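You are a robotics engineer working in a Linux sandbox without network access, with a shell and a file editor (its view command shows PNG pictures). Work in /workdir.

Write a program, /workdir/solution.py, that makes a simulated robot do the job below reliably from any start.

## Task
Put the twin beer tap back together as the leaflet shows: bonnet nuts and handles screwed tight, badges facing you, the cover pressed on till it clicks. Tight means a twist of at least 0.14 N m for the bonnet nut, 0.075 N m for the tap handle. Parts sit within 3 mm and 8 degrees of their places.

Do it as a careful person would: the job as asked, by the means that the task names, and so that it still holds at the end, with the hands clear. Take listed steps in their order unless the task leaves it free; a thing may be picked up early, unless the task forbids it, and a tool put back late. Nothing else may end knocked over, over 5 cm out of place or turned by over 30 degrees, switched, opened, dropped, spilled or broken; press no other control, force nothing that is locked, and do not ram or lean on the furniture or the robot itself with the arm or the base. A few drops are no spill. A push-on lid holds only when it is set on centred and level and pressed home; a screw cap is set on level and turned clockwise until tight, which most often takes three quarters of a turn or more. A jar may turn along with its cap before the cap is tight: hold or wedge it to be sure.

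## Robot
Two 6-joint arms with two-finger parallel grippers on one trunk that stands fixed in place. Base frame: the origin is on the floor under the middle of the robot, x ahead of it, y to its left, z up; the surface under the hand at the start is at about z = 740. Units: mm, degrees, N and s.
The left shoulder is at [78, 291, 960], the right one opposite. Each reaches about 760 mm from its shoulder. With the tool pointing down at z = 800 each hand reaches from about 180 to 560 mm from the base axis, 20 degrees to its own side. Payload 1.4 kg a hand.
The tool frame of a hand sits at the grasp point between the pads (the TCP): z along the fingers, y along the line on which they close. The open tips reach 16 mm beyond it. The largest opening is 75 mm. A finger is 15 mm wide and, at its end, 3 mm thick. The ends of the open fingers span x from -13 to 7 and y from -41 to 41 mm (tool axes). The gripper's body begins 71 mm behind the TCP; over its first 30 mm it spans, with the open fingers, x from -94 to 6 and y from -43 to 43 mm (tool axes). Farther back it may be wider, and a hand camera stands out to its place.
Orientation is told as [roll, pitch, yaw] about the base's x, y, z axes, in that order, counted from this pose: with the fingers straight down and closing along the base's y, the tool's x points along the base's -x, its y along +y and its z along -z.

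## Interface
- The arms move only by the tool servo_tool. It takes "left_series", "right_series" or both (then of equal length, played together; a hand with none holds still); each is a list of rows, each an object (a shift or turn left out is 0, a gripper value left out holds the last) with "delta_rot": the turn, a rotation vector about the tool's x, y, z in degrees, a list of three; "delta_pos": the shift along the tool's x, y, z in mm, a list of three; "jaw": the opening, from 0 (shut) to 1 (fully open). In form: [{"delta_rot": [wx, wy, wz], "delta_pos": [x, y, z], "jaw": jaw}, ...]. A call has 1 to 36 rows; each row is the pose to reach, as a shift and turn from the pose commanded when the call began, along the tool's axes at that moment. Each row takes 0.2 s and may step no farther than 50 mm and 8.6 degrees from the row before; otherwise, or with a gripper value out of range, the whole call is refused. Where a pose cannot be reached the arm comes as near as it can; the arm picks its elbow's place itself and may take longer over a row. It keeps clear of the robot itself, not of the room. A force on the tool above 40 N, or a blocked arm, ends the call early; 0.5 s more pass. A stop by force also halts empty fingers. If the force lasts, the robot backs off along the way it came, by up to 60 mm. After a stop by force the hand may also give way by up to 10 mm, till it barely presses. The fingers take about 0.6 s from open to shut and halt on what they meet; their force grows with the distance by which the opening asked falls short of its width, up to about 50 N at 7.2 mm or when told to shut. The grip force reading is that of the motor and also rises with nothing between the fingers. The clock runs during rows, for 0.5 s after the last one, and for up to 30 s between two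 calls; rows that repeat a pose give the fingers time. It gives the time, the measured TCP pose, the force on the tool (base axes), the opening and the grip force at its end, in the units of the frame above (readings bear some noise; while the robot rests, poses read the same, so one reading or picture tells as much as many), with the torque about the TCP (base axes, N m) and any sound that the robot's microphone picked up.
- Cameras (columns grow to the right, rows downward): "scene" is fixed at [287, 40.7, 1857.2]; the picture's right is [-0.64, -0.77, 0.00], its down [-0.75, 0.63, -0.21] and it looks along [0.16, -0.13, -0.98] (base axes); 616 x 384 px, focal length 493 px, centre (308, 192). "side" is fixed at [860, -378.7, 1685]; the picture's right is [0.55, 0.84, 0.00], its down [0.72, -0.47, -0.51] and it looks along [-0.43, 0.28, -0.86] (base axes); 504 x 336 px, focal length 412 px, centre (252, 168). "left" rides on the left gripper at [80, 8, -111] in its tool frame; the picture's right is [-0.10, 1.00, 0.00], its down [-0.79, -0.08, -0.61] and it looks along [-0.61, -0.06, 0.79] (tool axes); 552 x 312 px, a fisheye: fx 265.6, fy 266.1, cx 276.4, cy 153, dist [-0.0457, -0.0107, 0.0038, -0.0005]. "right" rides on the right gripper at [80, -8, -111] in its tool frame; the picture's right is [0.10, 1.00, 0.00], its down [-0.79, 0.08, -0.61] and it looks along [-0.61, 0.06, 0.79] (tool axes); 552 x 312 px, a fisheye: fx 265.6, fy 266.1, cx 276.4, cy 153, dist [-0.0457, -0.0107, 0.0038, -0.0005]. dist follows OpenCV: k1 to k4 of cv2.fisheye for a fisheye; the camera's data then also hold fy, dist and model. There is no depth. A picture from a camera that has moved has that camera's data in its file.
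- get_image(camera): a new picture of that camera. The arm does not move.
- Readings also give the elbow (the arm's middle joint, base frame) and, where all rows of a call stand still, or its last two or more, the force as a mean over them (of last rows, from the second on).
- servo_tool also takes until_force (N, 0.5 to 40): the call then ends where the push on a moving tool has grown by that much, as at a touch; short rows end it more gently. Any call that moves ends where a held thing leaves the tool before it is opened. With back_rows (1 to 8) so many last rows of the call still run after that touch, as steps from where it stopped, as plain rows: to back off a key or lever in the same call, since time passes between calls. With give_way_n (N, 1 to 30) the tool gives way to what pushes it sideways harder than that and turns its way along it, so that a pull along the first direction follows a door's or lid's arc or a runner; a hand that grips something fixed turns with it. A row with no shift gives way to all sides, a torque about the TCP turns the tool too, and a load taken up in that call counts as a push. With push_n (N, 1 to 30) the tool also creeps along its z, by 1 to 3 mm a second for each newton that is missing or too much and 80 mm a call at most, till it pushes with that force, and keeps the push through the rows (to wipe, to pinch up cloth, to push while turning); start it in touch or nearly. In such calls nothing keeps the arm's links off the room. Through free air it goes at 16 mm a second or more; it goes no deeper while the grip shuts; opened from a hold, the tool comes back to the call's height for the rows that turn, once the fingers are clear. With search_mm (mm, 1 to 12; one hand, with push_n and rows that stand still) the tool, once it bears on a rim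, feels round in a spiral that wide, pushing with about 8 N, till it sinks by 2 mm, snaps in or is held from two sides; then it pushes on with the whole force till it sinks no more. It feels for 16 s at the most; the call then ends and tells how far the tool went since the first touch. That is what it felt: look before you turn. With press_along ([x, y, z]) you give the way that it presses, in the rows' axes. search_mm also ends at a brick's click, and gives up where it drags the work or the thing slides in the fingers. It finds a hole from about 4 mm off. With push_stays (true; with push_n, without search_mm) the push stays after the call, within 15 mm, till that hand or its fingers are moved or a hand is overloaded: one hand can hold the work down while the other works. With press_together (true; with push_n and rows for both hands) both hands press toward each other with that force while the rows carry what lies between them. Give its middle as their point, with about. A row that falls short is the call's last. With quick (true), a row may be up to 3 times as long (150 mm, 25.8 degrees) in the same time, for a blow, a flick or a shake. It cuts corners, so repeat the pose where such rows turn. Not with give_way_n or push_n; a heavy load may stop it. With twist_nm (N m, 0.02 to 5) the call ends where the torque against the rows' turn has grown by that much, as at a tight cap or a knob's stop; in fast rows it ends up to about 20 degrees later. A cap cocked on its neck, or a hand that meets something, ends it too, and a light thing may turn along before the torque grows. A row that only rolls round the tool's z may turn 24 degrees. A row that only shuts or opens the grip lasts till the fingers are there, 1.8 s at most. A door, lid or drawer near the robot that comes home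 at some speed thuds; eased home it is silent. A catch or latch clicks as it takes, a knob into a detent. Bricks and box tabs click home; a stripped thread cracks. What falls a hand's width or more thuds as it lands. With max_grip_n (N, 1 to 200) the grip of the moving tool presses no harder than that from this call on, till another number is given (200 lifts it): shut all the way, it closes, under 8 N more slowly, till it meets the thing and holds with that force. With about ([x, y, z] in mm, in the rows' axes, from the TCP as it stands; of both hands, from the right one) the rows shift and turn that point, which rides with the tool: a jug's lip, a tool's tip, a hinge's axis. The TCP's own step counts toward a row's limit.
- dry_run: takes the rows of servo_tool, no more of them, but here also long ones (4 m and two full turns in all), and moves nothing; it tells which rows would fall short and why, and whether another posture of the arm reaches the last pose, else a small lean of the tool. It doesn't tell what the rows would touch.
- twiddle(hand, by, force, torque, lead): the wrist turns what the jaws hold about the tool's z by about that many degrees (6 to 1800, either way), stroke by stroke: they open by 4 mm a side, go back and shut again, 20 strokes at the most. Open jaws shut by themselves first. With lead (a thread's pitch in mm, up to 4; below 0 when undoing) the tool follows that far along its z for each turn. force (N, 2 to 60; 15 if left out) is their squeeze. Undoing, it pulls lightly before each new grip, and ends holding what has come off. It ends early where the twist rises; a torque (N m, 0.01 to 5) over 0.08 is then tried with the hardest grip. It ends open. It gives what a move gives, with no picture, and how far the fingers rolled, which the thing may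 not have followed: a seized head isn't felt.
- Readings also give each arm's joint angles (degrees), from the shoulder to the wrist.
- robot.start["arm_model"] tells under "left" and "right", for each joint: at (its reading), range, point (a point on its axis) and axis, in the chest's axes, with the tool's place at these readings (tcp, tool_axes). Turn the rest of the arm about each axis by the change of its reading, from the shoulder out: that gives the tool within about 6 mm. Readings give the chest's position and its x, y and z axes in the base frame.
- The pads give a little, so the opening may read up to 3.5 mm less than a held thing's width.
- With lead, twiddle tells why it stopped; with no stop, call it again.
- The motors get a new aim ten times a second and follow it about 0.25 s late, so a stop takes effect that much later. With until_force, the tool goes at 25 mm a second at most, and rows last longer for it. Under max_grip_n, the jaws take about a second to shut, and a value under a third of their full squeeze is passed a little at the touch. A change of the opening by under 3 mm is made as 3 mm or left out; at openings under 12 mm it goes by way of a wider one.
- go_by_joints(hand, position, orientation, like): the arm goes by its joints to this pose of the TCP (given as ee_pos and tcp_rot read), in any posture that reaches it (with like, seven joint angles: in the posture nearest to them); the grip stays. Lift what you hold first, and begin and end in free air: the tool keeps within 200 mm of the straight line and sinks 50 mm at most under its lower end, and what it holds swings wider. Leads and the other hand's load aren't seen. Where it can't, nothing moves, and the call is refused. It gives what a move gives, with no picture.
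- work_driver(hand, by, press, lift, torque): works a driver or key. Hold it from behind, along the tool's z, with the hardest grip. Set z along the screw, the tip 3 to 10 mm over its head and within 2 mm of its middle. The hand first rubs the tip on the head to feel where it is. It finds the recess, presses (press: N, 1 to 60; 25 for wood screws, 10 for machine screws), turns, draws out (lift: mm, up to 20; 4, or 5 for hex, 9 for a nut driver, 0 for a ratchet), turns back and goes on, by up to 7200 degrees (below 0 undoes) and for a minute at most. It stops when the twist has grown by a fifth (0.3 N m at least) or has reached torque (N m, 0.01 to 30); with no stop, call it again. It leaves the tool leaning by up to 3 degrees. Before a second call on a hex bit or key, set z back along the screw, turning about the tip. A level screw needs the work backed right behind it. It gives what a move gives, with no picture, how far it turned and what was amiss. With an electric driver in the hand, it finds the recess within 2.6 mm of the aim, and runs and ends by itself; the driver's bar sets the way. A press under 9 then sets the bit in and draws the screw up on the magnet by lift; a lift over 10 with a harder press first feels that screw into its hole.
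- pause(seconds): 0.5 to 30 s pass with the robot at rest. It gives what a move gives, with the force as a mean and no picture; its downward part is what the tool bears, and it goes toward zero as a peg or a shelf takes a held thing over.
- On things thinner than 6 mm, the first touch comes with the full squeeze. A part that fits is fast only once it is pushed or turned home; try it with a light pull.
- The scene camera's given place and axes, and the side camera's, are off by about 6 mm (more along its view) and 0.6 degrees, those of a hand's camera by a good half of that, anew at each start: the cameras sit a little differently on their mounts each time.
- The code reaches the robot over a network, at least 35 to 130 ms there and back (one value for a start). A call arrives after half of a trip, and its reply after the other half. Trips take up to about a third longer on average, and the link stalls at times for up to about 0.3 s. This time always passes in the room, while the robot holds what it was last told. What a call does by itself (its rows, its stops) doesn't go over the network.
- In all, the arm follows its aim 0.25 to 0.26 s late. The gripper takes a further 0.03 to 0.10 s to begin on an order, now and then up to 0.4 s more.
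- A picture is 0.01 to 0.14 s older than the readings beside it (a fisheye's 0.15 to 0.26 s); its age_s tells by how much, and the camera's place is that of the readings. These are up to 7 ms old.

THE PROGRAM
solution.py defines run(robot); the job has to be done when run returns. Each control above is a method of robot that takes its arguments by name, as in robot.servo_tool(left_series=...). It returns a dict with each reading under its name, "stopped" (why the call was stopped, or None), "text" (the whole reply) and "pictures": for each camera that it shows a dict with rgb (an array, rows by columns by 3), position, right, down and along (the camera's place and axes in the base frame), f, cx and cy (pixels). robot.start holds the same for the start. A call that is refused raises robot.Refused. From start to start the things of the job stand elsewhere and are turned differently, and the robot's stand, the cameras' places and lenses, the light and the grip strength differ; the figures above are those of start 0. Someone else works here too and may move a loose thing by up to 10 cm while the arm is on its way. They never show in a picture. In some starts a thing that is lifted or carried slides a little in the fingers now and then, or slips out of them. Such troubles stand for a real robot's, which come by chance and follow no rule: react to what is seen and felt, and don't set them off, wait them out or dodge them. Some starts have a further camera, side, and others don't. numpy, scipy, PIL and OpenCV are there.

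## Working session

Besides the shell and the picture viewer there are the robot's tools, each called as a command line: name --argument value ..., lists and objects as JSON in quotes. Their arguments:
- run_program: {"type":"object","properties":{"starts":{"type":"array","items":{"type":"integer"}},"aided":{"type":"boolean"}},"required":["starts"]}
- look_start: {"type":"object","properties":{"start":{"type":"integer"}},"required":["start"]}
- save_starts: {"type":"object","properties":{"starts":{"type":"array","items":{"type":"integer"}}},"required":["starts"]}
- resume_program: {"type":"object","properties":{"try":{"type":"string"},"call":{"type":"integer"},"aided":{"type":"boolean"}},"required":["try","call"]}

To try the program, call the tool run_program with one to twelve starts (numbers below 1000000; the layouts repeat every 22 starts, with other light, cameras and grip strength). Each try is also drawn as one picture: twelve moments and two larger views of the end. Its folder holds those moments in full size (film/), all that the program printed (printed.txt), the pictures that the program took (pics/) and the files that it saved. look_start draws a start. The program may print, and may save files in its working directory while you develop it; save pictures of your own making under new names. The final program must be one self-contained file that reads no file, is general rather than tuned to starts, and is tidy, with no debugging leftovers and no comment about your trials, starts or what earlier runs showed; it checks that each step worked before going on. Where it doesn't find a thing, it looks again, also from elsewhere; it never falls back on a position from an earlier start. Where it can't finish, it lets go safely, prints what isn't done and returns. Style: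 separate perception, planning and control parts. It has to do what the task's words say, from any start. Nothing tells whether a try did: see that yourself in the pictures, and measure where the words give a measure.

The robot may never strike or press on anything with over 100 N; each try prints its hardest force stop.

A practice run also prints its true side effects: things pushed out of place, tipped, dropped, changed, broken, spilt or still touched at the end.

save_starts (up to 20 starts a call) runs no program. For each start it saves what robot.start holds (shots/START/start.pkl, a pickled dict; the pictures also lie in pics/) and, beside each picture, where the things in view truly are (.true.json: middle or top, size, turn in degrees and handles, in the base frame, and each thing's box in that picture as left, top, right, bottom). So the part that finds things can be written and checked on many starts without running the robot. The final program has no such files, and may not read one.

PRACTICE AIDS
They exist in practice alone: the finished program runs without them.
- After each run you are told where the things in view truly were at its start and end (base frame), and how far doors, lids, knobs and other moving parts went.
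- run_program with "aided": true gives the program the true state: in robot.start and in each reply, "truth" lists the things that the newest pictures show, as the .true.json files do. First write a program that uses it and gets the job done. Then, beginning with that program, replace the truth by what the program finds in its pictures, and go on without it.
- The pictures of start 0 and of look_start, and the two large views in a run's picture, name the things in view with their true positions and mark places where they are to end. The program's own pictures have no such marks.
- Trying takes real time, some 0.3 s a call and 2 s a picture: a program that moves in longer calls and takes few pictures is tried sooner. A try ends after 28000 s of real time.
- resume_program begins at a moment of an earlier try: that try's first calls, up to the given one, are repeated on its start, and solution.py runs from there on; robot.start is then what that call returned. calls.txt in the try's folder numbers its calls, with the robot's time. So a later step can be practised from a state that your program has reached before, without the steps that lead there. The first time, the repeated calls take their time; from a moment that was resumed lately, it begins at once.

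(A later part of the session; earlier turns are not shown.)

```bash
cd /workdir; cat src/a_geometry.py src/b_models.py
```

```text
import itertools
import math
from functools import cached_property

import cv2
import numpy as np
from scipy.sparse.csgraph import dijkstra
from scipy.spatial import ConvexHull
from scipy.spatial.transform import Rotation

# ----------------------------------------------------------------------------
# Geometry: frames, the arms' kinematics, solids
# ----------------------------------------------------------------------------

EX, EY, UP = np.eye(3)
TOOL_DOWN = np.diag([-1.0, 1.0, -1.0])
SIDES = ("left", "right")


def unit(v):
    v = np.asarray(v, float)
    return v / (np.linalg.norm(v, axis=-1, keepdims=True) + 1e-12)


def norm(v):
    return float(np.linalg.norm(v))


def cross(a, b):
    return np.array([a[1] * b[2] - a[2] * b[1], a[2] * b[0] - a[0] * b[2], a[0] * b[1] - a[1] * b[0]])


def rotation(vector):
    """The matrix of a rotation vector given in degrees."""
    return cv2.Rodrigues(np.radians(np.asarray(vector, float)))[0]


def turn_of(matrix):
    """The rotation vector, in degrees, of a matrix."""
    return np.degrees(Rotation.from_matrix(matrix).as_rotvec())


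def rx(a):
    c, s = math.cos(math.radians(a)), math.sin(math.radians(a))
    return np.array([[1, 0, 0], [0, c, -s], [0, s, c]])


def ry(a):
    c, s = math.cos(math.radians(a)), math.sin(math.radians(a))
    return np.array([[c, 0, s], [0, 1, 0], [-s, 0, c]])


def rz(a):
    c, s = math.cos(math.radians(a)), math.sin(math.radians(a))
    return np.array([[c, -s, 0], [s, c, 0], [0, 0, 1]])


def wrap(a):
    return (a + 180.0) % 360.0 - 180.0


def heading(v):
    return math.degrees(math.atan2(v[1], v[0]))


def angle(a, b):
    return math.degrees(math.acos(max(-1.0, min(1.0, float(unit(a) @ unit(b))))))


def swing(a, b):
    """The shortest rotation that takes direction a to direction b."""
    axis = cross(unit(a), unit(b))
    if norm(axis) < 1e-6:
        axis = cross(a, EX if abs(unit(a)[0]) < 0.7 else EY)
    return rotation(unit(axis) * angle(a, b))


class Pose:
    """A place p and an orientation R; `a @ b` chains poses, `a(points)` maps points."""

    __slots__ = ("p", "R")

    def __init__(self, p=(0, 0, 0), R=np.eye(3)):
        self.p, self.R = np.array(p, float), R

    def __matmul__(self, other):
        return Pose(self.p + self.R @ other.p, self.R @ other.R)

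    def __call__(self, points):
        return np.asarray(points, float) @ self.R.T + self.p

    @property
    def inv(self):
        return Pose(-self.R.T @ self.p, self.R.T)

    @property
    def axis(self):
        return self.R[:, 2]

    def shifted(self, shift):
        return Pose(self.p + shift, self.R)

    def turned(self, R, about=None):
        about = self.p if about is None else about
        return Pose(about + R @ (self.p - about), R @ self.R)

    def toward(self, other, share):
        return Pose(self.p + share * (other.p - self.p), rotation(share * turn_of(other.R @ self.R.T)) @ self.R)


def leaning(yaw, lean):
    """Tool orientation that faces `yaw` and leans forward by `lean` from straight down."""
    return rz(yaw) @ ry(-lean) @ TOOL_DOWN


UPPER_ARM, FOREARM, FOREARM_BEND, WRIST, HAND, CRANK = 264.0, 252.25, 13.75, 73.8, 166.4, 44.0
JOINT_LOW = np.array([-148.0, -88.0, 20.0, -88.0, 2.0, -118.0])
JOINT_HIGH = np.array([173.0, 118.0, 175.0, 88.0, 178.0, 118.0])


def sign_of(side):
    return 1.0 if side == "left" else -1.0


def shoulder(side):
    return np.array([60.0, 300.0 * sign_of(side), 960.0])


def arm_chain(q, side):
    """The tool's pose and the points shoulder, elbow, wrist pitch, wrist yaw at joint angles q."""
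    s = sign_of(side)
    H = rz(-s * q[0])
    pitch = q[1] + q[2] + q[3]
    points = [shoulder(side) + 20.0 * H[:, 0]]
    for length, a in ((UPPER_ARM, q[1]), (FOREARM, q[1] + q[2] - FOREARM_BEND), (WRIST, pitch)):
        points.append(points[-1] + length * (math.sin(math.radians(a)) * H[:, 0] + math.cos(math.radians(a)) * UP))
    R = H @ ry(pitch - 180) @ rx(s * (q[4] - 90)) @ TOOL_DOWN @ rz(-s * q[5])
    return Pose(points[-1] + HAND * R[:, 2] + CRANK * R[:, 0], R), np.array(points)


def forward(q, side):
    return arm_chain(q, side)[0]


def inverse(pose, side):
    """Joint angles for a tool pose, or None if it is farther than the arm is long."""
    s = sign_of(side)
    w = pose.p - HAND * pose.R[:, 2] - CRANK * pose.R[:, 0] - shoulder(side)
    yaw = heading(w)
    M = rz(-yaw) @ pose.R
    pitch = math.atan2(M[0, 2], M[2, 2]) % (2 * math.pi)
    c, n = math.cos(pitch), math.sin(pitch)
    roll = math.atan2(n * M[2, 1] - c * M[0, 1], c * M[0, 0] - n * M[2, 0])
    out, up = math.hypot(w[0], w[1]) - 20.0 - WRIST * n, w[2] - WRIST * c
    cos_elbow = (out * out + up * up - UPPER_ARM ** 2 - FOREARM ** 2) / (2 * UPPER_ARM * FOREARM)
    if abs(cos_elbow) > 1:
        return None
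    elbow = math.acos(cos_elbow)
    lift = math.atan2(out, up) - math.atan2(FOREARM * math.sin(elbow), UPPER_ARM + FOREARM * cos_elbow)
    sideways = math.asin(max(-1.0, min(1.0, M[1, 2])))
    q = np.degrees([0.0, lift, elbow, pitch - lift - elbow, s * sideways, -s * roll])
    return q + [-s * yaw, 0, FOREARM_BEND, -FOREARM_BEND, 90, 0]


def joint_room(q):
    """Degrees left to the nearest joint limit."""
    return -99.0 if q is None else float(min((q - JOINT_LOW).min(), (JOINT_HIGH - q).min()))


def hull_planes(points):
    planes = ConvexHull(points).equations
    return planes[np.unique(planes.round(4), axis=0, return_index=True)[1]]


def circle(count):
    a = np.arange(count) * 2 * np.pi / count
    return np.stack([np.cos(a), np.sin(a), 0 * a], 1)


def line_points(a, b, step):
    count = max(1, round(norm(b - a) / step))
    return a + ((np.arange(count) + 0.5) / count)[:, None] * (b - a), np.tile(unit(b - a), (count, 1))


class Box:
    """A box between two corners; its edges show in pictures unless step is None."""

    def __init__(self, low, high, step=4.0, solid=True, top_only=False):
        low, high = np.minimum(low, high).astype(float), np.maximum(low, high).astype(float)
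        corners = np.array([[x, y, z] for x in (low[0], high[0]) for y in (low[1], high[1]) for z in (low[2], high[2])])
        self.solids = [hull_planes(corners)] if solid else []
        lines = [line_points(corners[i], corners[i | bit], step) for i in range(8) for bit in (1, 2, 4)
                 if step and not i & bit and (i & 1 or not top_only)]
        self.lines = [np.concatenate(part) for part in zip(*lines)] if lines else [np.zeros((0, 3))] * 2

    def edges(self, eye):
        return self.lines


class Turned:
    """A turned solid. The profile's (radius, height) points run from the foot outward and up to the top."""

    def __init__(self, profile, pose=Pose(), step=2.5, smooth=(), solid=True):
        self.profile, self.pose, self.step = np.array(profile, float), pose, step
        self.runs = np.diff(self.profile, axis=0)
        self.normals = unit(self.runs[:, ::-1] * [1, -1])
        self.solids = []
        if solid:
            rising = np.flatnonzero(self.runs[:, 1] > 0)
            for group in np.split(rising, np.flatnonzero(np.diff(rising) > 1) + 1):
                levels = self.profile[group[0]:group[-1] + 2]
                self.solids.append(hull_planes(pose(np.concatenate([circle(12) * r + z * UP for r, z in levels]))))
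        rings = [(k, circle(max(12, round(2 * np.pi * self.profile[k, 0] / step))))
                 for k in range(1, len(self.profile) - 1)] if step else []
        self.index = np.concatenate([np.full(len(ring), k) for k, ring in rings] or [np.zeros(0, int)])
        self.outward = np.concatenate([ring for _, ring in rings] or [np.zeros((0, 3))])
        self.points = self.outward * self.profile[self.index, :1] + self.profile[self.index, 1:] * UP
        self.sharp = ~np.isin(self.index, smooth)

    def edges(self, eye):
        """Points and tangents of the creases and the outline as seen from `eye`."""
        if not self.step:
            return self.points, self.points
        eye = self.pose.inv(eye)
        sight = eye - self.points
        sight = np.stack([(sight * self.outward).sum(1), sight[:, 2]], 1)
        below = (sight * self.normals[self.index - 1]).sum(1) > 0
        above = (sight * self.normals[self.index]).sum(1) > 0
        keep = (below != above) | (below & above & self.sharp)
        points, tangents = [self.points[keep]], [self.outward[keep][:, [1, 0, 2]] * [-1, 1, 0]]
        distance, bearing = math.hypot(eye[0], eye[1]) + 1e-9, math.atan2(eye[1], eye[0])
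        for start, run, (nr, nz) in zip(self.profile, self.runs, self.normals):
            graze = (nr * start[0] - nz * (eye[2] - start[1])) / (nr * distance) if nr > 0.2 else 2.0
            if abs(graze) < 1 and norm(run) > 0.6 * self.step:
                for a in (bearing + math.acos(graze), bearing - math.acos(graze)):
                    plane = np.array([[math.cos(a), math.sin(a), 0], [0, 0, 1]])
                    line = line_points(start @ plane, (start + run) @ plane, self.step)
                    points.append(line[0])
                    tangents.append(line[1])
        return self.pose(np.concatenate(points)), np.concatenate(tangents) @ self.pose.R.T


def rod(radius, low, high, pose=Pose(), **options):
    return Turned([(0, low), (radius, low), (radius, high), (0, high)], pose, **options)


class Solids:
    """A set of convex solids, each given by its planes."""

    def __init__(self, solids):
        self.list = list(solids)
        self.planes = np.concatenate(self.list or [np.array([[0, 0, 1, 1e6]])]).astype(np.float32)
        self.starts = np.cumsum([0] + [len(s) for s in self.list[:-1]])

    def distance(self, points):
        """For each point, no more than its distance to the nearest solid; negative inside."""
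        heights = self.planes[:, :3] @ np.asarray(points, np.float32).T + self.planes[:, 3:]
        return np.maximum.reduceat(heights, self.starts, axis=0).min(0)

    def hide(self, points, eye, shrink=0.3):
        """Which points cannot be seen from `eye`."""
        at_point = self.planes[:, :3] @ np.asarray(points, np.float32).T + self.planes[:, 3:] + shrink
        at_eye = (self.planes[:, :3] @ np.asarray(eye, np.float32) + self.planes[:, 3] + shrink)[:, None]
        crossing = at_point / (at_point - at_eye + 1e-9)
        enter = np.where(at_point > 0, np.where(at_eye > 0, 2.0, crossing), 0.0)
        leave = np.where(at_eye > 0, crossing, 1.0)
        enter = np.maximum.reduceat(enter, self.starts, axis=0)
        return (enter < np.minimum(np.minimum.reduceat(leave, self.starts, axis=0), 1.0)).any(0)


def moved_solids(solids, pose):
    moved = []
    for planes in solids:
        normals = planes[:, :3] @ pose.R.T
        moved.append(np.column_stack([normals, planes[:, 3] - normals @ pose.p]))
    return moved


class Shape:
    """A rigid thing made of boxes and turned solids."""

    def __init__(self, *pieces):
        self.pieces = pieces
        self.solids = [solid for piece in pieces for solid in piece.solids]
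        self.body = Solids(self.solids)

    def edges(self, pose, eye):
        """The edge points and tangents, in the shape's own frame, that it does not hide itself."""
        eye = pose.inv(eye)
        points, tangents = (np.concatenate(part) for part in zip(*(piece.edges(eye) for piece in self.pieces)))
        seen = ~self.body.hide(points, eye)
        return points[seen], tangents[seen]

    def at(self, pose):
        """The planes of its solids when it has this pose."""
        return moved_solids(self.solids, pose)


# ----------------------------------------------------------------------------
# Models: the tap, the boards, the parts and the hands (mm)
# ----------------------------------------------------------------------------

TABLE, PLATE_TOP, BOARD_TOP = 740.0, 6.0, 10.0
NECK_X, TAP_Y, NECK_TOP, BOSS_TOP, SOCKET_TOP = -76.0, 70.0, 98.0, 102.0, 102.0


def on_table(x, y, yaw):
    return Pose((x, y, TABLE), rz(yaw))


def tap_shape():
    """The bare tap. Its frame lies on the table under the brass boss; the spouts point along -x."""
    pieces = [Box((-56, -110, 0), (40, 110, PLATE_TOP), 6, top_only=True),
              Turned([(0, -105), (19.5, -105), (22, -102.5), (22, 102.5), (19.5, 105), (0, 105)],
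                     Pose((0, 0, 62), rx(90)), 5, smooth=(1, 4)),
              Turned([(20.3, 77), (20.3, 94), (17, 94)]),
              Turned([(17, 94), (17, BOSS_TOP), (0, BOSS_TOP)], step=2)]
    for s in (1, -1):
        y = s * TAP_Y
        barrel, neck = Pose((0, y, 62), ry(90)), Pose((NECK_X, y, 0))
        pieces += [Box((-22, s * 29, PLATE_TOP), (22, s * 43, 47)),
                   Box((-8, y - 12, 62), (8, y + 12, SOCKET_TOP), 2.5),
                   Box((-3, y - 7.5, SOCKET_TOP - 1), (3, y + 7.5, SOCKET_TOP), 2, solid=False, top_only=True),
                   rod(16.3, -40, -10, barrel, step=4), rod(12, -103, -10, barrel, step=4),
                   rod(6.5, -128, -100, barrel, step=None), rod(6.5, 13, 60, Pose((-129.5, y, 0)), step=None),
                   Turned([(11.5, 62), (11.5, 87.5), (0, 87.5)], neck, smooth=(1,)),
                   Turned([(11.5, 87.5), (12.8, 87.5), (12.8, NECK_TOP), (9.7, NECK_TOP), (9.7, 94)], neck, 2)]
    return Shape(*pieces)


def board_shape(s):
    """A parts board; s is 1 for the one on the left. The blocks stand on the far side, +x."""
    return Shape(Box((-75, -115, 0), (75, 115, BOARD_TOP), 7), Box((27, -14, BOARD_TOP), (53, 14, 38)),
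                 Box((33.5, -75 * s - 15, BOARD_TOP), (46.5, -75 * s + 15, 26)),
                 rod(3, BOARD_TOP, 20, Pose((40, 75 * s, 0)), step=None))


TAP = tap_shape()
BOARDS = {"left": board_shape(1), "right": board_shape(-1)}
LEAFLET = Solids([hull_planes(np.array([(x, y, z) for x, z in ((-12, 0), (180, 275), (205, 275), (205, 0))
                                        for y in (-222, 222)]))])

FINGER_TIP = 16.3
FINGER_BACK = np.array([[5.9, 3.3, 16.3], [6.0, 3.9, 10.4], [6.2, 5.3, 2.4], [6.3, 6.5, -5.6], [6.5, 8.1, -13.6],
                        [6.7, 12.1, -23.6], [6.9, 16.0, -33.6], [7.1, 19.9, -43.6]])
FINGER_SLOPE = np.array([[-6.2, -0.4, 10.4], [-15.5, 0.0, 2.4], [-24.8, 0.5, -8.6], [-37.4, 1.3, -23.6],
                         [-50.2, 2.0, -38.6]])
FINGER_LEVELS = np.array([[16.3, -4.0, 6.0, 3.3], [2.4, -15.5, 6.2, 5.3], [-13.6, -29.0, 6.5, 8.1],
                          [-43.6, -55.0, 7.0, 20.0], [-71.0, -85.0, 7.0, 25.0]])


def finger_outline(width):
    """Edge points and tangents of both fingers that show in the hand's own camera."""
    lines = []
    for chain in (FINGER_BACK, FINGER_SLOPE, np.array([[5.9, 0.0, FINGER_TIP], [5.9, 3.0, FINGER_TIP]])):
        for s in (1, -1):
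            corners = (chain + [0, width / 2, 0]) * [1, s, 1]
            lines += [line_points(a, b, min(2.0, norm(b - a) / 3)) for a, b in zip(corners, corners[1:])]
    return [np.concatenate(part) for part in zip(*lines)]


def finger_corners(level, width, s):
    z, slope, back, thick = level
    return [(x, s * (width / 2 + y), z) for x, y in ((slope, 0), (back, 0), (back, thick), (slope, 0.6 * thick))]


def hand_solids(width):
    """The fingers and the palm in the tool frame."""
    solids = Box((-94, -50, -101), (8, 50, -69)).solids
    for s in (1, -1):
        for a, b in zip(FINGER_LEVELS, FINGER_LEVELS[1:]):
            solids.append(hull_planes(np.array(finger_corners(a, width, s) + finger_corners(b, width, s))))
    return solids
```

```bash
cd /workdir; cat src/c_fit.py
```

```text
# ----------------------------------------------------------------------------
# Perception: pictures, and fitting the edges of a model to them
# ----------------------------------------------------------------------------

ANY = (-9.0, 9.0)
COLOURS = {"mat": ((-0.2, 0.11), (-0.15, 0.15), ANY), "wood": ((0.36, 0.66), (-0.42, -0.08), ANY),
           "brass": ((0.3, 0.7), (-1.0, -0.3), ANY), "grey": ((0.12, 0.4), (-0.12, 0.3), ANY),
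           "paper": ((0.12, 0.4), (-0.15, 0.25), (0.25, 9.0)), "red": ((0.7, 9.0), (-0.3, 0.4), ANY),
           "black": ((0.06, 0.42), (-0.12, 0.35), (-9.0, -0.3)), "white": ((0.1, 0.38), (-0.08, 0.3), (0.3, 9.0)),
           "yellow": ((0.3, 0.75), (-9.0, -0.55), ANY), "blue": ((-9.0, 0.15), (0.3, 9.0), ANY)}


def look_up(image, uv):
    """Values of an image at pixel positions of any shape; zero outside it."""
    flat = np.ascontiguousarray(uv, np.float32).reshape(-1, 2)
    rows = np.resize(flat, (-(-len(flat) // 256) or 1, 256, 2)) if len(flat) else np.zeros((1, 256, 2), np.float32)
    found = cv2.remap(image, rows, None, cv2.INTER_LINEAR, borderMode=cv2.BORDER_CONSTANT)
    return found.reshape((-1,) + image.shape[2:])[:len(flat)].reshape(uv.shape[:-1] + image.shape[2:])


class Picture:
    """A picture with its lens and the best known pose of its camera."""

    def __init__(self, name, data):
        self.rgb = np.asarray(data["rgb"])[..., :3]
        self.focal = np.array([data["f"], data.get("fy", data["f"])], float)
        self.middle = np.array([data["cx"], data["cy"]], float)
        self.dist = list(data["dist"]) if data.get("model") == "fisheye" else None
        left, _, right = np.linalg.svd(np.array([data["right"], data["down"], data["along"]], float).T)
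        self.camera = Pose(data["position"], left @ right)
        self.given, self.name, self.joints, self.tool = self.camera, name, None, None
        self.colours = {}
        self.free = np.zeros(self.rgb.shape[:2], np.float32)
        self.free[2:-2, 2:-2] = 1
        if self.dist:
            v, u = np.mgrid[:self.rgb.shape[0], :self.rgb.shape[1]]
            self.free[np.hypot(u - self.middle[0], v - self.middle[1]) > self.focal[0]] = 0
        self.inside = self.free.copy()
        self.smooth = cv2.GaussianBlur(self.rgb.astype(np.float32), (0, 0), 0.7)
        red, green, blue = cv2.split(self.smooth)
        light = (red + green + blue) / 3
        level = cv2.GaussianBlur(light, (0, 0), 4)[..., None] + 20
        layers = np.dstack([0.7 * light, 1.6 * (red - green), 1.2 * (blue - green)])
        self.slope_u = cv2.Sobel(layers, cv2.CV_32F, 1, 0) / (8 * level)
        self.slope_v = cv2.Sobel(layers, cv2.CV_32F, 0, 1) / (8 * level)

    @cached_property
    def tones(self):
        """Redness, blueness and lightness of each pixel, in logarithms, measured against the green mat."""
        logs = np.log(self.smooth + 8)
        tones = np.dstack([logs[..., 0] - logs[..., 1], logs[..., 2] - logs[..., 1], logs.mean(2)])
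        samples = tones[::3, ::3].reshape(-1, 3)
        green = samples[(samples[:, 0] < -0.07) & (samples[:, 1] < -0.06) & (samples[:, 2] > 3.3)]
        return tones - (np.median(green, 0) if len(green) > 200 else np.float32([-0.19, -0.19, 4.3]))

    def colour(self, name):
        """How much each pixel looks like this material, from 0 to 1."""
        if name not in self.colours:
            likeness = 1.0
            for tone, (low, high), soft in zip(cv2.split(self.tones), COLOURS[name], (0.08, 0.08, 0.2)):
                likeness = likeness * np.clip(np.minimum(tone - low, high - tone) / soft + 0.5, 0, 1)
            self.colours[name] = likeness
        return self.colours[name]

    def _bend(self, t):
        k, t2 = self.dist, t * t
        return 1 + t2 * (k[0] + t2 * (k[1] + t2 * (k[2] + t2 * k[3])))

    def lens(self, points):
        """Pixels of points given in the camera's frame."""
        if self.dist:
            off = np.hypot(points[..., 0], points[..., 1]) + 1e-9
            t = np.minimum(np.arctan2(off, points[..., 2]), 1.6)
            scale = t * self._bend(t) / off
        else:
            scale = 1 / np.maximum(points[..., 2], 1.0)
        return self.middle + self.focal * points[..., :2] * scale[..., None]

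    def pixels(self, points):
        return self.lens(self.camera.inv(points))

    def rays(self, uv):
        flat = (np.asarray(uv, float) - self.middle) / self.focal
        depth = np.ones(flat.shape[:-1])
        if self.dist:
            t = off = np.minimum(np.linalg.norm(flat, axis=-1), 1.3) + 1e-9
            for _ in range(8):
                t = off / self._bend(t)
            depth = off / np.tan(t)
        return unit(np.concatenate([flat, depth[..., None]], -1)) @ self.camera.R.T

    def at_height(self, uv, z):
        rays = self.rays(uv)
        return self.camera.p + rays * ((z - self.camera.p[2]) / np.minimum(rays[..., 2], -0.02))[..., None]

    def scale_at(self, point):
        """Pixels per millimetre at a point."""
        return self.focal[0] / norm(point - self.camera.p)

    def cover(self, points, margin):
        """Marks the outline round these points as hidden."""
        hull = cv2.convexHull(np.clip(self.pixels(points), -2000, 3000).round().astype(np.int32))
        cv2.fillConvexPoly(self.free, hull, 0)
        cv2.polylines(self.free, [hull], True, 0, 2 * margin + 1)

    def cover_balls(self, balls):
        for ball, uv in zip(balls, self.pixels(balls[:, :3])):
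            if (ball[:3] - self.camera.p) @ self.camera.axis > ball[3] and np.abs(uv).max() < 3000:
                cv2.circle(self.free, tuple(uv.round().astype(int)), round((ball[3] + 18) * self.scale_at(ball[:3])), 0, -1)

    def edge_maps(self, blur):
        """For each of eight directions, how much more edge there is near each pixel than farther round it."""
        maps = []
        for nu, nv, _ in circle(16)[:8].astype(np.float32):
            across, along = self.slope_u * nu + self.slope_v * nv, self.slope_v * nu - self.slope_u * nv
            strength = np.sqrt(np.einsum("ijk,ijk->ij", across, across)) - np.sqrt(np.einsum("ijk,ijk->ij", along, along))
            strength = np.clip(strength, 0, 0.06)
            maps.append((cv2.GaussianBlur(strength, (0, 0), blur) - cv2.blur(strength, (25, 25))) * self.free)
        return np.array(maps)

    def edge_strength(self, uv, normals):
        """How clearly the picture has an edge at these pixels that runs across these normals."""
        du, dv = look_up(self.slope_u, uv), look_up(self.slope_v, uv)
        nu, nv = normals[..., :1].astype(np.float32), normals[..., 1:].astype(np.float32)
        across, along = du * nu + dv * nv, dv * nu - du * nv
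        return np.maximum(np.sqrt((across * across).sum(-1)) - 0.7 * np.sqrt((along * along).sum(-1)), 0)


class Outline:
    """Edge points of one thing in one picture, linearised about the thing's pose in the camera's frame."""

    def __init__(self, picture, points, tangents, pose, weight=1.0, masked=True):
        self.picture, self.pose = picture, pose
        seen = pose(points)
        uv = picture.lens(seen)
        keep = look_up(picture.free if masked else picture.inside, uv) > 0.9
        seen, self.uv = seen[keep], uv[keep]
        slope = np.stack([picture.lens(seen + 0.01 * axis) - self.uv for axis in np.eye(3)], -1) / 0.01
        along = np.einsum("nij,nj->ni", slope, tangents[keep] @ pose.R.T)
        self.normals = unit(along[:, ::-1] * [1, -1])
        self.jacobian = np.concatenate([slope, np.radians(np.cross((seen - pose.p)[:, None], slope))], 2)
        self.weight = np.minimum(np.linalg.norm(along, axis=1) / 1.2, 1.0) * weight

    def profiles(self, reach, step):
        offsets = np.arange(-reach, reach + 1e-6, step)
        uv = self.uv[:, None] + offsets[None, :, None] * self.normals[:, None]
        return offsets, self.picture.edge_strength(uv, self.normals[:, None])

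    def edges_near(self, reach):
        """Offsets along the normals, and how likely an edge lies at each (zero except at peaks)."""
        offsets, strength = self.profiles(reach, 0.5)
        before, here, after = strength[:, :-2], strength[:, 1:-1], strength[:, 2:]
        peak = (here > before) & (here >= after)
        fine = 0.25 * (after - before) / np.maximum(2 * here - before - after, 1e-6)
        return offsets[1:-1] + np.where(peak, fine, 0), np.where(peak, here ** 2 / (here ** 2 + 0.04 ** 2), 0)


def twist_between(a, b):
    spin = b.R @ a.R.T
    return np.r_[b.p - a.p, np.degrees([spin[2, 1] - spin[1, 2], spin[0, 2] - spin[2, 0], spin[1, 0] - spin[0, 1]]) / 2]


def linearised(poses_of, outlines_of, x):
    """The outlines at state x, and how the pixels of each move as x changes."""
    poses = poses_of(x)
    outlines = outlines_of(x, poses)
    nudged = [poses_of(x + 1e-3 * axis) for axis in np.eye(len(x))]
    return outlines, [o.jacobian @ np.array([twist_between(poses[i], n[i]) for n in nudged]).T * 1e3
                      for i, o in enumerate(outlines)]


def edge_doubt(poses_of, outlines_of, mean, covariance):
    """By how many pixels the edges may be off; None if too few are in view."""
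    J = np.concatenate(linearised(poses_of, outlines_of, mean)[1]).reshape(-1, len(mean))
    return float(np.sqrt(((J @ covariance) * J).sum(1).mean())) if len(J) > 80 else None


def search_edges(poses_of, outlines_of, mean, covariance):
    """A state near which model edges lie on picture edges, found by random tries that narrow down."""
    random, root = np.random.default_rng(0), np.linalg.cholesky(covariance)
    x, best = np.array(mean, float), np.zeros((1, len(mean)))
    for blur, shrink, count in ((3.5, 1.1, 6000), (2.5, 0.4, 3000), (1.8, 0.2, 2000), (1.2, 0.08, 2000)):
        outlines, slopes = linearised(poses_of, outlines_of, x)
        tries = best[random.integers(len(best), size=count)] + shrink * random.standard_normal((count, len(x)))
        steps, scores = (mean - x + tries @ root.T).astype(np.float32), -0.004 * (tries ** 2).sum(1)
        maps = {o.picture: None for o in outlines if len(o.uv)}
        maps = {picture: picture.edge_maps(blur) for picture in maps}
        thin = slice(None, None, sum(len(o.uv) for o in outlines) // 700 + 1)
        for o, J in zip(outlines, slopes):
            if len(o.uv):
                direction = np.round(np.arctan2(o.normals[thin, 1], o.normals[thin, 0]) * 8 / np.pi).astype(int) % 8
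                u, v = (np.clip(steps @ J[thin, k].T.astype(np.float32) + np.float32(o.uv[thin, k] + 0.5), 0,
                                o.picture.free.shape[1 - k] - 1).astype(np.int32) for k in (0, 1))
                scores += maps[o.picture][direction, v, u] @ o.weight[thin]
        best = tries[np.argsort(-scores)[:8]]
        x = mean + root @ best[0]
    return x


def fit_edges(poses_of, outlines_of, mean, information, spreads, start=None):
    """Finds the state at which model edges lie on picture edges, under a Gaussian prior.

    poses_of(x) gives each thing's pose in its camera's frame and outlines_of(x, poses) their Outlines.
    The spreads (pixels) narrow from round to round.
    Returns the state, its information matrix and, for each outline, (its weight on edges, its whole weight).
    """
    x = np.array(mean if start is None else start, float)
    posterior, support = information, []
    for spread in spreads:
        outlines, slopes = linearised(poses_of, outlines_of, x)
        J = np.concatenate([np.einsum("ni,nij->nj", o.normals, slope) for o, slope in zip(outlines, slopes)])
        weight = np.concatenate([o.weight for o in outlines])
        if len(J) < 8:
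            return x, information, [(0.0, 0.0)] * len(outlines)
        offsets, likely = (np.concatenate(part) for part in zip(*(o.edges_near(2.5 * spread + 1) for o in outlines)))
        step = np.zeros(len(x))
        for _ in range(6):
            share = likely * np.exp(-0.5 * ((offsets - (J @ step)[:, None]) / spread) ** 2)
            total = share.sum(1)
            found = total / (total + 0.15)
            pull = found * weight / spread ** 2 / 3
            posterior = information + J.T @ (J * pull[:, None])
            target = (share * offsets).sum(1) / (total + 1e-9)
            step = np.linalg.solve(posterior, J.T @ (pull * target) + information @ (mean - x))
        x = x + step
        ends = np.cumsum([len(o.uv) for o in outlines])[:-1]
        support = [(float(a @ b), float(b.sum())) for a, b in zip(np.split(found, ends), np.split(weight, ends))]
    return x, posterior, support


def information_of(*deviations):
    return np.diag(1.0 / np.concatenate([np.atleast_1d(d) for d in deviations]).astype(float) ** 2)


def nudged_pose(pose, x):
    """The pose shifted by x[:3] and turned about its own origin by x[3:6]."""
    return Pose(pose.p + x[:3], rotation(x[3:6]) @ pose.R)
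```

```bash
cd /workdir; cat src/d_survey.py src/m_paths.py
```

```text
# ----------------------------------------------------------------------------
# Perception: the fixed things, and how far the arms' readings are off
# ----------------------------------------------------------------------------

def grid(xs, ys, z):
    return [(x, y, z) for x in xs for y in ys]


TAP_LOOK = [("brass", 1.0, grid((-8, 0, 8), (-8, 0, 8), BOSS_TOP)),
            ("grey", 1.0, grid((-12, 12), (-95, -70, -40, 40, 70, 95), 78) + grid((-45,), (-100, -35, 0, 35, 100), 6)),
            ("grey", 1.0, grid((-35, -55, -76, -95, -115), (-TAP_Y, TAP_Y), 72)),
            ("grey", -1.0, grid((-100, -130), (-120, -20, 20, 120), 30) + grid((-30, 30), (-140, 140), 30))]
BOARD_LOOK = [("wood", 2.0, grid((-65, -30, 10, 65), (-105, -50, 0, 50, 105), BOARD_TOP)),
              ("wood", -1.0, grid((-87, 87), (-100, -35, 35, 100), 5) + grid((-60, 0, 60), (-127, 127), 5)),
              ("mat", 1.0, grid((-87, 87), (-100, -35, 35, 100), 5) + grid((-60, 0, 60), (-127, 127), 5))]
LEAFLET_LOOK = [("paper", 2.0, [(x, y, 1.37 * x) for x in (8, 50, 110, 180) for y in (-198, -100, 0, 100, 198)]),
                ("mat", 1.0, grid((-14,), (-190, -100, 0, 100, 190), 0)),
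                ("paper", -1.0, [(x, y, 1.37 * x) for x in (10, 60, 120) for y in (-226, 226)])]


def place_on_table(pictures, look, yaws, apart=()):
    """The (x, y, yaw) at which a pattern of colours best matches the pictures, and the match from -1 to 1."""
    layers = [[(2 * cv2.GaussianBlur(picture.colour(colour), (0, 0), 1.0) - 1) * picture.free
               for colour, _, _ in look] for picture in pictures]

    def match(tries):
        c, s = np.cos(np.radians(tries[:, 2:])), np.sin(np.radians(tries[:, 2:]))
        total = 0.0
        for k, (_, weight, points) in enumerate(look):
            x, y, z = np.array(points, float).T
            world = np.stack([tries[:, :1] + c * x - s * y, tries[:, 1:2] + s * x + c * y, 0 * c + z + TABLE], -1)
            pixels = [picture.pixels(world) for picture in pictures]
            votes = sum(look_up(layer[k], uv) for layer, uv in zip(layers, pixels))
            seen = sum(look_up(picture.free, uv) for picture, uv in zip(pictures, pixels))
            total = total + weight * (votes / np.maximum(seen, 1)).mean(1)
        for x, y in apart:
            total = total - 9 * (np.hypot(tries[:, 0] - x, tries[:, 1] - y) < 170)
        return total / sum(abs(weight) for _, weight, _ in look)

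    places = np.array(grid(np.arange(150.0, 950, 16), np.arange(-800.0, 800, 16), 0))
    tries = np.concatenate([places + [0, 0, yaw] for yaw in yaws])
    scores = np.concatenate([match(part) for part in np.array_split(tries, len(yaws))])
    random = np.random.default_rng(0)
    for spread in (8, 4, 2):
        best = tries[np.argsort(-scores)[:20]]
        tries = np.concatenate([best, best.repeat(40, 0) + random.normal(0, spread, (800, 3)) * [1, 1, 0.6]])
        scores = match(tries)
    return tries[np.argmax(scores)], float(scores.max())


def find_mount(shots, given):
    """The pose of a hand's camera in the frame of its fingers, from (picture, opening) pairs."""
    outlines = [finger_outline(width) for _, width in shots]
    shifts = np.array([(x, y, z) for x in np.arange(-10.0, 11) for y in np.arange(-8.0, 9) for z in np.arange(-12.0, 13, 2)])
    scores = 0
    for (picture, _), (points, tangents) in zip(shots, outlines):
        outline = Outline(picture, points, tangents, given.inv, masked=False)
        strength = cv2.GaussianBlur(np.minimum(outline.profiles(60, 1.0)[1], 0.06), (5, 1), 1.2)
        across = np.einsum("ni,nij->jn", outline.normals, outline.jacobian[..., :3])
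        index = np.clip(-shifts @ given.R @ across + 60.5, 0, 120).astype(int)
        scores = scores + strength[np.arange(len(strength)), index].sum(1)
    x, _, support = fit_edges(
        lambda x: [nudged_pose(given, x).inv] * len(shots),
        lambda x, poses: [Outline(shot[0], *edges, pose, masked=False)
                          for shot, edges, pose in zip(shots, outlines, poses)],
        np.zeros(6), information_of([3.5] * 3, [0.25] * 3), (2.5, 2, 1.5, 1, 0.8),
        start=np.r_[shifts[np.argmax(scores)], 0, 0, 0])
    return nudged_pose(given, x), share_of(support)


def share_of(support):
    return sum(found for found, _ in support) / (sum(whole for _, whole in support) + 1e-6)


class Survey:
    """One estimate, improved by every picture, of where the tap and boards stand and how the readings err.

    An arm's errors are six lasting joint offsets, six that fade as the joint moves, and a shift of the fingers.
    """

    SLOTS = {"left": slice(0, 15), "right": slice(15, 30), "scene": slice(30, 36), "side": slice(36, 42),
             "tap": slice(42, 45), "left board": slice(45, 48), "right board": slice(48, 51)}
    SHAPES = {"tap": TAP, "left board": BOARDS["left"], "right board": BOARDS["right"]}
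    PLAY, FADING = np.array([0.2, 0.15, 0.15, 0.25, 0.25, 0.25]), 12.0

    def __init__(self):
        arm = np.r_[1.2, 1.2, 1.2, 1.8, 1.8, 2.5, self.PLAY, 2, 1, 2]
        self.x = np.zeros(51)
        self.covariance = np.diag(np.r_[arm, arm, [6, 6, 9, 0.6, 0.6, 0.6] * 2, [25, 25, 4] * 3] ** 2)
        self.mounts, self.joints, self.known, self.furniture = {}, {}, [], {}

    def pose(self, name, x=None):
        return on_table(*(self.x if x is None else x)[self.SLOTS[name]])

    def moved(self, side, joints):
        """Lets the passing part of the joint offsets fade with the way that each joint has gone."""
        kept = np.ones(len(self.x))
        play = np.arange(len(self.x))[self.SLOTS[side]][6:12]
        kept[play] = np.exp(-np.abs(joints - self.joints.get(side, joints)) / self.FADING)
        self.joints[side] = joints
        self.x *= kept
        self.covariance *= np.outer(kept, kept)
        self.covariance[play, play] += self.PLAY ** 2 * (1 - kept[play] ** 2)

    def tool(self, side, joints, x=None):
        """The true pose of a tool whose joints read like this."""
        error = (self.x if x is None else x)[self.SLOTS[side]]
        return forward(joints + error[:6] + error[6:12], side) @ Pose(error[12:])

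    def joints_for(self, side, pose):
        """What the joints read when the tool truly has this pose; None if the arm is too short."""
        error = self.x[self.SLOTS[side]]
        joints = inverse(pose @ Pose(-error[12:]), side)
        return None if joints is None else joints - error[:6] - error[6:12]

    def camera(self, picture, x=None):
        if picture.name in SIDES:
            return self.tool(picture.name, picture.joints, x) @ self.mounts[picture.name]
        return nudged_pose(picture.given, (self.x if x is None else x)[self.SLOTS[picture.name]])

    def place(self, picture):
        picture.camera = self.camera(picture)
        if picture.name in SIDES:
            picture.tool = picture.camera @ self.mounts[picture.name].inv

    def solids(self):
        found = [solid for name in self.known for solid in self.SHAPES[name].at(self.pose(name))]
        return found + [solid for solids in self.furniture.values() for solid in solids]

    def find_walls(self, pictures):
        """Takes whatever lies beyond the mat's left and right edges for walls."""
        tap, reaches = self.pose("tap"), np.arange(300.0, 1100, 10)
        for s in (1, -1):
            points = tap(np.array(grid(np.arange(-330.0, 200, 25), s * reaches, 0)).reshape(-1, len(reaches), 3))
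            seen = green = 0
            for picture in pictures:
                uv = picture.pixels(points)
                seen = seen + look_up(picture.free, uv).sum(0)
                green = green + look_up(picture.free * picture.colour("mat"), uv).sum(0)
            bare = (seen > 4) & (green < 0.3 * seen)
            edges = reaches[:-3][bare[:-3] & bare[1:-2] & bare[3:]]
            dbg("wall", s, edges[:1])  # DBG
            if len(edges):
                wall = Box((-900, s * (edges[0] - 20), 0), (900, s * (edges[0] + 500), 2000), None)
                self.furniture["wall %d" % s] = moved_solids(wall.solids, tap)

    def find_tap(self, pictures):
        """Looks for the tap and the leaflet by their colours; tells whether the tap was found."""
        tap, match = place_on_table(pictures, TAP_LOOK, np.arange(-90, 91, 10))
        dbg("tap", tap, match)  # DBG
        if match > 0.4:
            self.reset("tap", tap, [15, 15, 3])
        return match > 0.4

    def find_others(self, pictures):
        """Looks for the boards, the leaflet and the walls."""
        tap = self.x[self.SLOTS["tap"]]
        apart, yaws = [tap[:2]], tap[2] + np.arange(-50, 51, 10)
        self.known = ["tap"]
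        for _ in SIDES:
            board, match = place_on_table(pictures, BOARD_LOOK, yaws, apart)
            name = "left board" if self.pose("tap").inv(np.r_[board[:2], 0])[1] > 0 else "right board"
            dbg(name, board, match)  # DBG
            if match > 0.45 and name not in self.known:
                self.reset(name, board, [6, 6, 2.5])
            apart.append(board[:2])
        leaflet, match = place_on_table(pictures, LEAFLET_LOOK, yaws)
        dbg("leaflet", leaflet, match)  # DBG
        if match > 0.3:
            self.furniture["leaflet"] = moved_solids(LEAFLET.list, on_table(*leaflet))
        self.find_walls(pictures)

    def reset(self, name, place, deviations):
        slot = self.SLOTS[name]
        self.x[slot], self.covariance[slot], self.covariance[:, slot] = place, 0, 0
        self.covariance[slot, slot] = np.diag(np.square(deviations))
        self.known += [name] * (name not in self.known)

    def _problem(self, pictures, names, others=()):
        blockers = Solids(self.solids() + list(others))

        def poses_of(x):
            views = [self.camera(picture, x).inv for picture in pictures]
            return [view @ self.pose(name, x) for view in views for name in names]

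        def outlines_of(x, poses):
            found = []
            for (picture, name), seen in zip(itertools.product(pictures, names), poses):
                points, tangents = self.SHAPES[name].edges(seen, np.zeros(3))
                keep = ~blockers.hide(self.pose(name)(points), self.pose(name)(seen.inv.p), 1.0)
                found.append(Outline(picture, points[keep], tangents[keep], seen))
            return found

        return poses_of, outlines_of

    def align(self, pictures):
        """Brings the estimate near the truth by matching the tap in several pictures at once; gives the fit."""
        problem, prior = self._problem(pictures, ["tap"]), np.linalg.inv(self.covariance)
        start = search_edges(*problem, self.x, self.covariance)
        x, information, support = fit_edges(*problem, self.x, prior, (3.0, 2.0, 1.5, 1.2), start)
        dbg("align", [p.name for p in pictures], np.round(support).tolist(), share_of(support))  # DBG
        if share_of(support) > 0.5:
            self.x, self.covariance = x, np.linalg.inv(0.98 * prior + 0.02 * information)
        return share_of(support)

    def improve(self, picture, names=("tap",), others=()):
        """Fits these things to a picture, in which the solids `others` may hide them; gives the fit."""
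        if picture.name in SIDES:
            self.moved(picture.name, picture.joints)
        problem = self._problem([picture], names, others)
        doubt = edge_doubt(*problem, self.x, self.covariance)
        if doubt is None:
            return 0.0
        start = search_edges(*problem, self.x, self.covariance) if doubt > 3 else None
        x, information, support = fit_edges(*problem, self.x, np.linalg.inv(self.covariance), (3, 2, 1.4, 1, 0.8), start)
        dbg("improve", picture.name, "doubt %.1f" % doubt, np.round(support).tolist(), "%.2f" % share_of(support))  # DBG
        good = [name for name, (found, whole) in zip(names, support) if found >= 0.4 * whole]
        if len(good) < len(names):
            return self.improve(picture, good, others) if good else 0.0
        self.x, self.covariance = x, np.linalg.inv(information)
        self.place(picture)
        return share_of(support)


# ----------------------------------------------------------------------------
# Planning: clearance and paths
# ----------------------------------------------------------------------------

def finger_balls(width):
    """Balls (x, y, z, radius) in the tool frame that stand for the two fingers."""
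    balls = []
    for z in (15.3, 11, 6, 0, -7, -15, -25, -36, -48, -60):
        slope, back, thick = (np.interp(-z, -FINGER_LEVELS[:, 0], FINGER_LEVELS[:, k]) for k in (1, 2, 3))
        radius = min(thick / 2, 17.0 - z)
        for x in np.linspace(slope + radius, back - radius, 3 if z > 5 else 4):
            balls += [(x, s * (width / 2 + thick / 2), z, radius) for s in (1, -1)]
    return np.array(balls)


def palm_balls(side):
    palm = [(x, y, -86, 16) for x in (-80, -56, -32, -8) for y in (-31, 0, 31)]
    back = [(x, y, -120, 24) for x in (-75, -44, -13) for y in (-36, 0, 36)]
    camera = [(x, 8 * sign_of(side), z, r) for x, z, r in ((25, -122, 12), (45, -122, 12), (65, -122, 14), (86, -119, 22))]
    return np.array(palm + back + camera, float)


def link_balls(joints, side):
    """The tool's pose, and balls in the base frame that stand for the forearm and the wrist."""
    tool, (root, elbow, pitch, yaw) = arm_chain(joints, side)
    balls = [np.r_[elbow + share * (pitch - elbow), 42] for share in (0, 0.25, 0.5, 0.75, 1)]
    balls += [np.r_[root + share * (elbow - root), 40] for share in (0.55, 0.8)]
    return tool, np.array(balls + [np.r_[yaw, 45], np.r_[yaw + 0.5 * (yaw - pitch), 42], np.r_[yaw + 35 * tool.axis, 42]])


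def placed(balls, pose):
    return np.column_stack([pose(balls[:, :3]), balls[:, 3]])


STAND = Box((-400, -440, 0), (160, 440, 865), None).solids + [
    solid for side in SIDES for solid in rod(72, -100, 55, Pose(shoulder(side)), step=None).solids]


class Room:
    """Everything that one hand has to keep clear of."""

    def __init__(self, solids, balls=np.zeros((0, 4))):
        self.solids, self.balls = Solids(list(solids) + STAND), balls

    def gap(self, balls, table=True):
        """The least distance between these balls and anything in the room."""
        gaps = self.solids.distance(balls[:, :3])
        if table:
            gaps = np.minimum(gaps, balls[:, 2] - TABLE)
        if len(self.balls):
            between = np.linalg.norm(balls[:, None, :3] - self.balls[:, :3], axis=2) - self.balls[:, 3]
            gaps = np.minimum(gaps, between.min(1))
        return float((gaps - balls[:, 3]).min())


JOINT_LEVERS = np.array([8.0, 8.0, 6.0, 5.0, 4.0, 2.5])


def joint_way(a, b):
    return norm((a - b) * JOINT_LEVERS)


def between(a, b, step):
    count = max(1, math.ceil(joint_way(a, b) / step))
    return [a + (b - a) * (k + 1) / count for k in range(count)]


def find_path(start, goal, gap_at, side, margin=22.0):
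    """Joint-space corners from start to goal along which gap_at stays roomy; None if there is no such path."""
    ends = [(joints, gap_at(joints)) for joints in (start, goal)]

    def clear(joints):
        need = min([margin] + [gap - 2 + 0.15 * joint_way(joints, end) for end, gap in ends])
        return gap_at(joints) >= need

    nodes, random = [start, goal], np.random.default_rng(0)
    for end in (start, goal):
        pose = forward(end, side)
        inward = unit((shoulder(side) - pose.p) * [1, 1, 0])
        nodes += [inverse(pose.shifted(UP * up + inward * back), side)
                  for up, back in ((40, 0), (90, 0), (150, 0), (60, 60), (120, 100), (200, 100), (0, 100))]
    nodes += [start + random.uniform() * (goal - start) + random.normal(0, 1, 6) * [12, 20, 15, 20, 10, 10]
              - [0, 15, 0, 0, 0, 0] for _ in range(40)]
    nodes = nodes[:2] + [joints for joints in nodes[2:] if joint_room(joints) > 3 and clear(joints)]
    cost = np.array([[joint_way(a, b) + 30 for b in nodes] for a in nodes])
    checked = set()
    for _ in range(150):
        route, before = [1], dijkstra(cost, indices=0, return_predecessors=True)[1]
        while route[0] > 0:
            route.insert(0, before[route[0]])
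        if route[0] < 0:
            return None
        for a, b in zip(route, route[1:]):
            if (a, b) not in checked and not all(map(clear, between(nodes[a], nodes[b], 20))):
                cost[a, b] = cost[b, a] = np.inf
                break
            checked.add((a, b))
        else:
            return [nodes[k] for k in route]
    return None


def view_pose(mount, target, yaw, lean, distance, upward=14.0):
    """The tool pose from which the hand's camera sees a target beyond the fingertips."""
    sight = mount.R @ [0, -math.sin(math.radians(upward)), math.cos(math.radians(upward))]
    R = leaning(yaw, lean)
    return Pose(target - R @ (mount.p + distance * sight), R)
```

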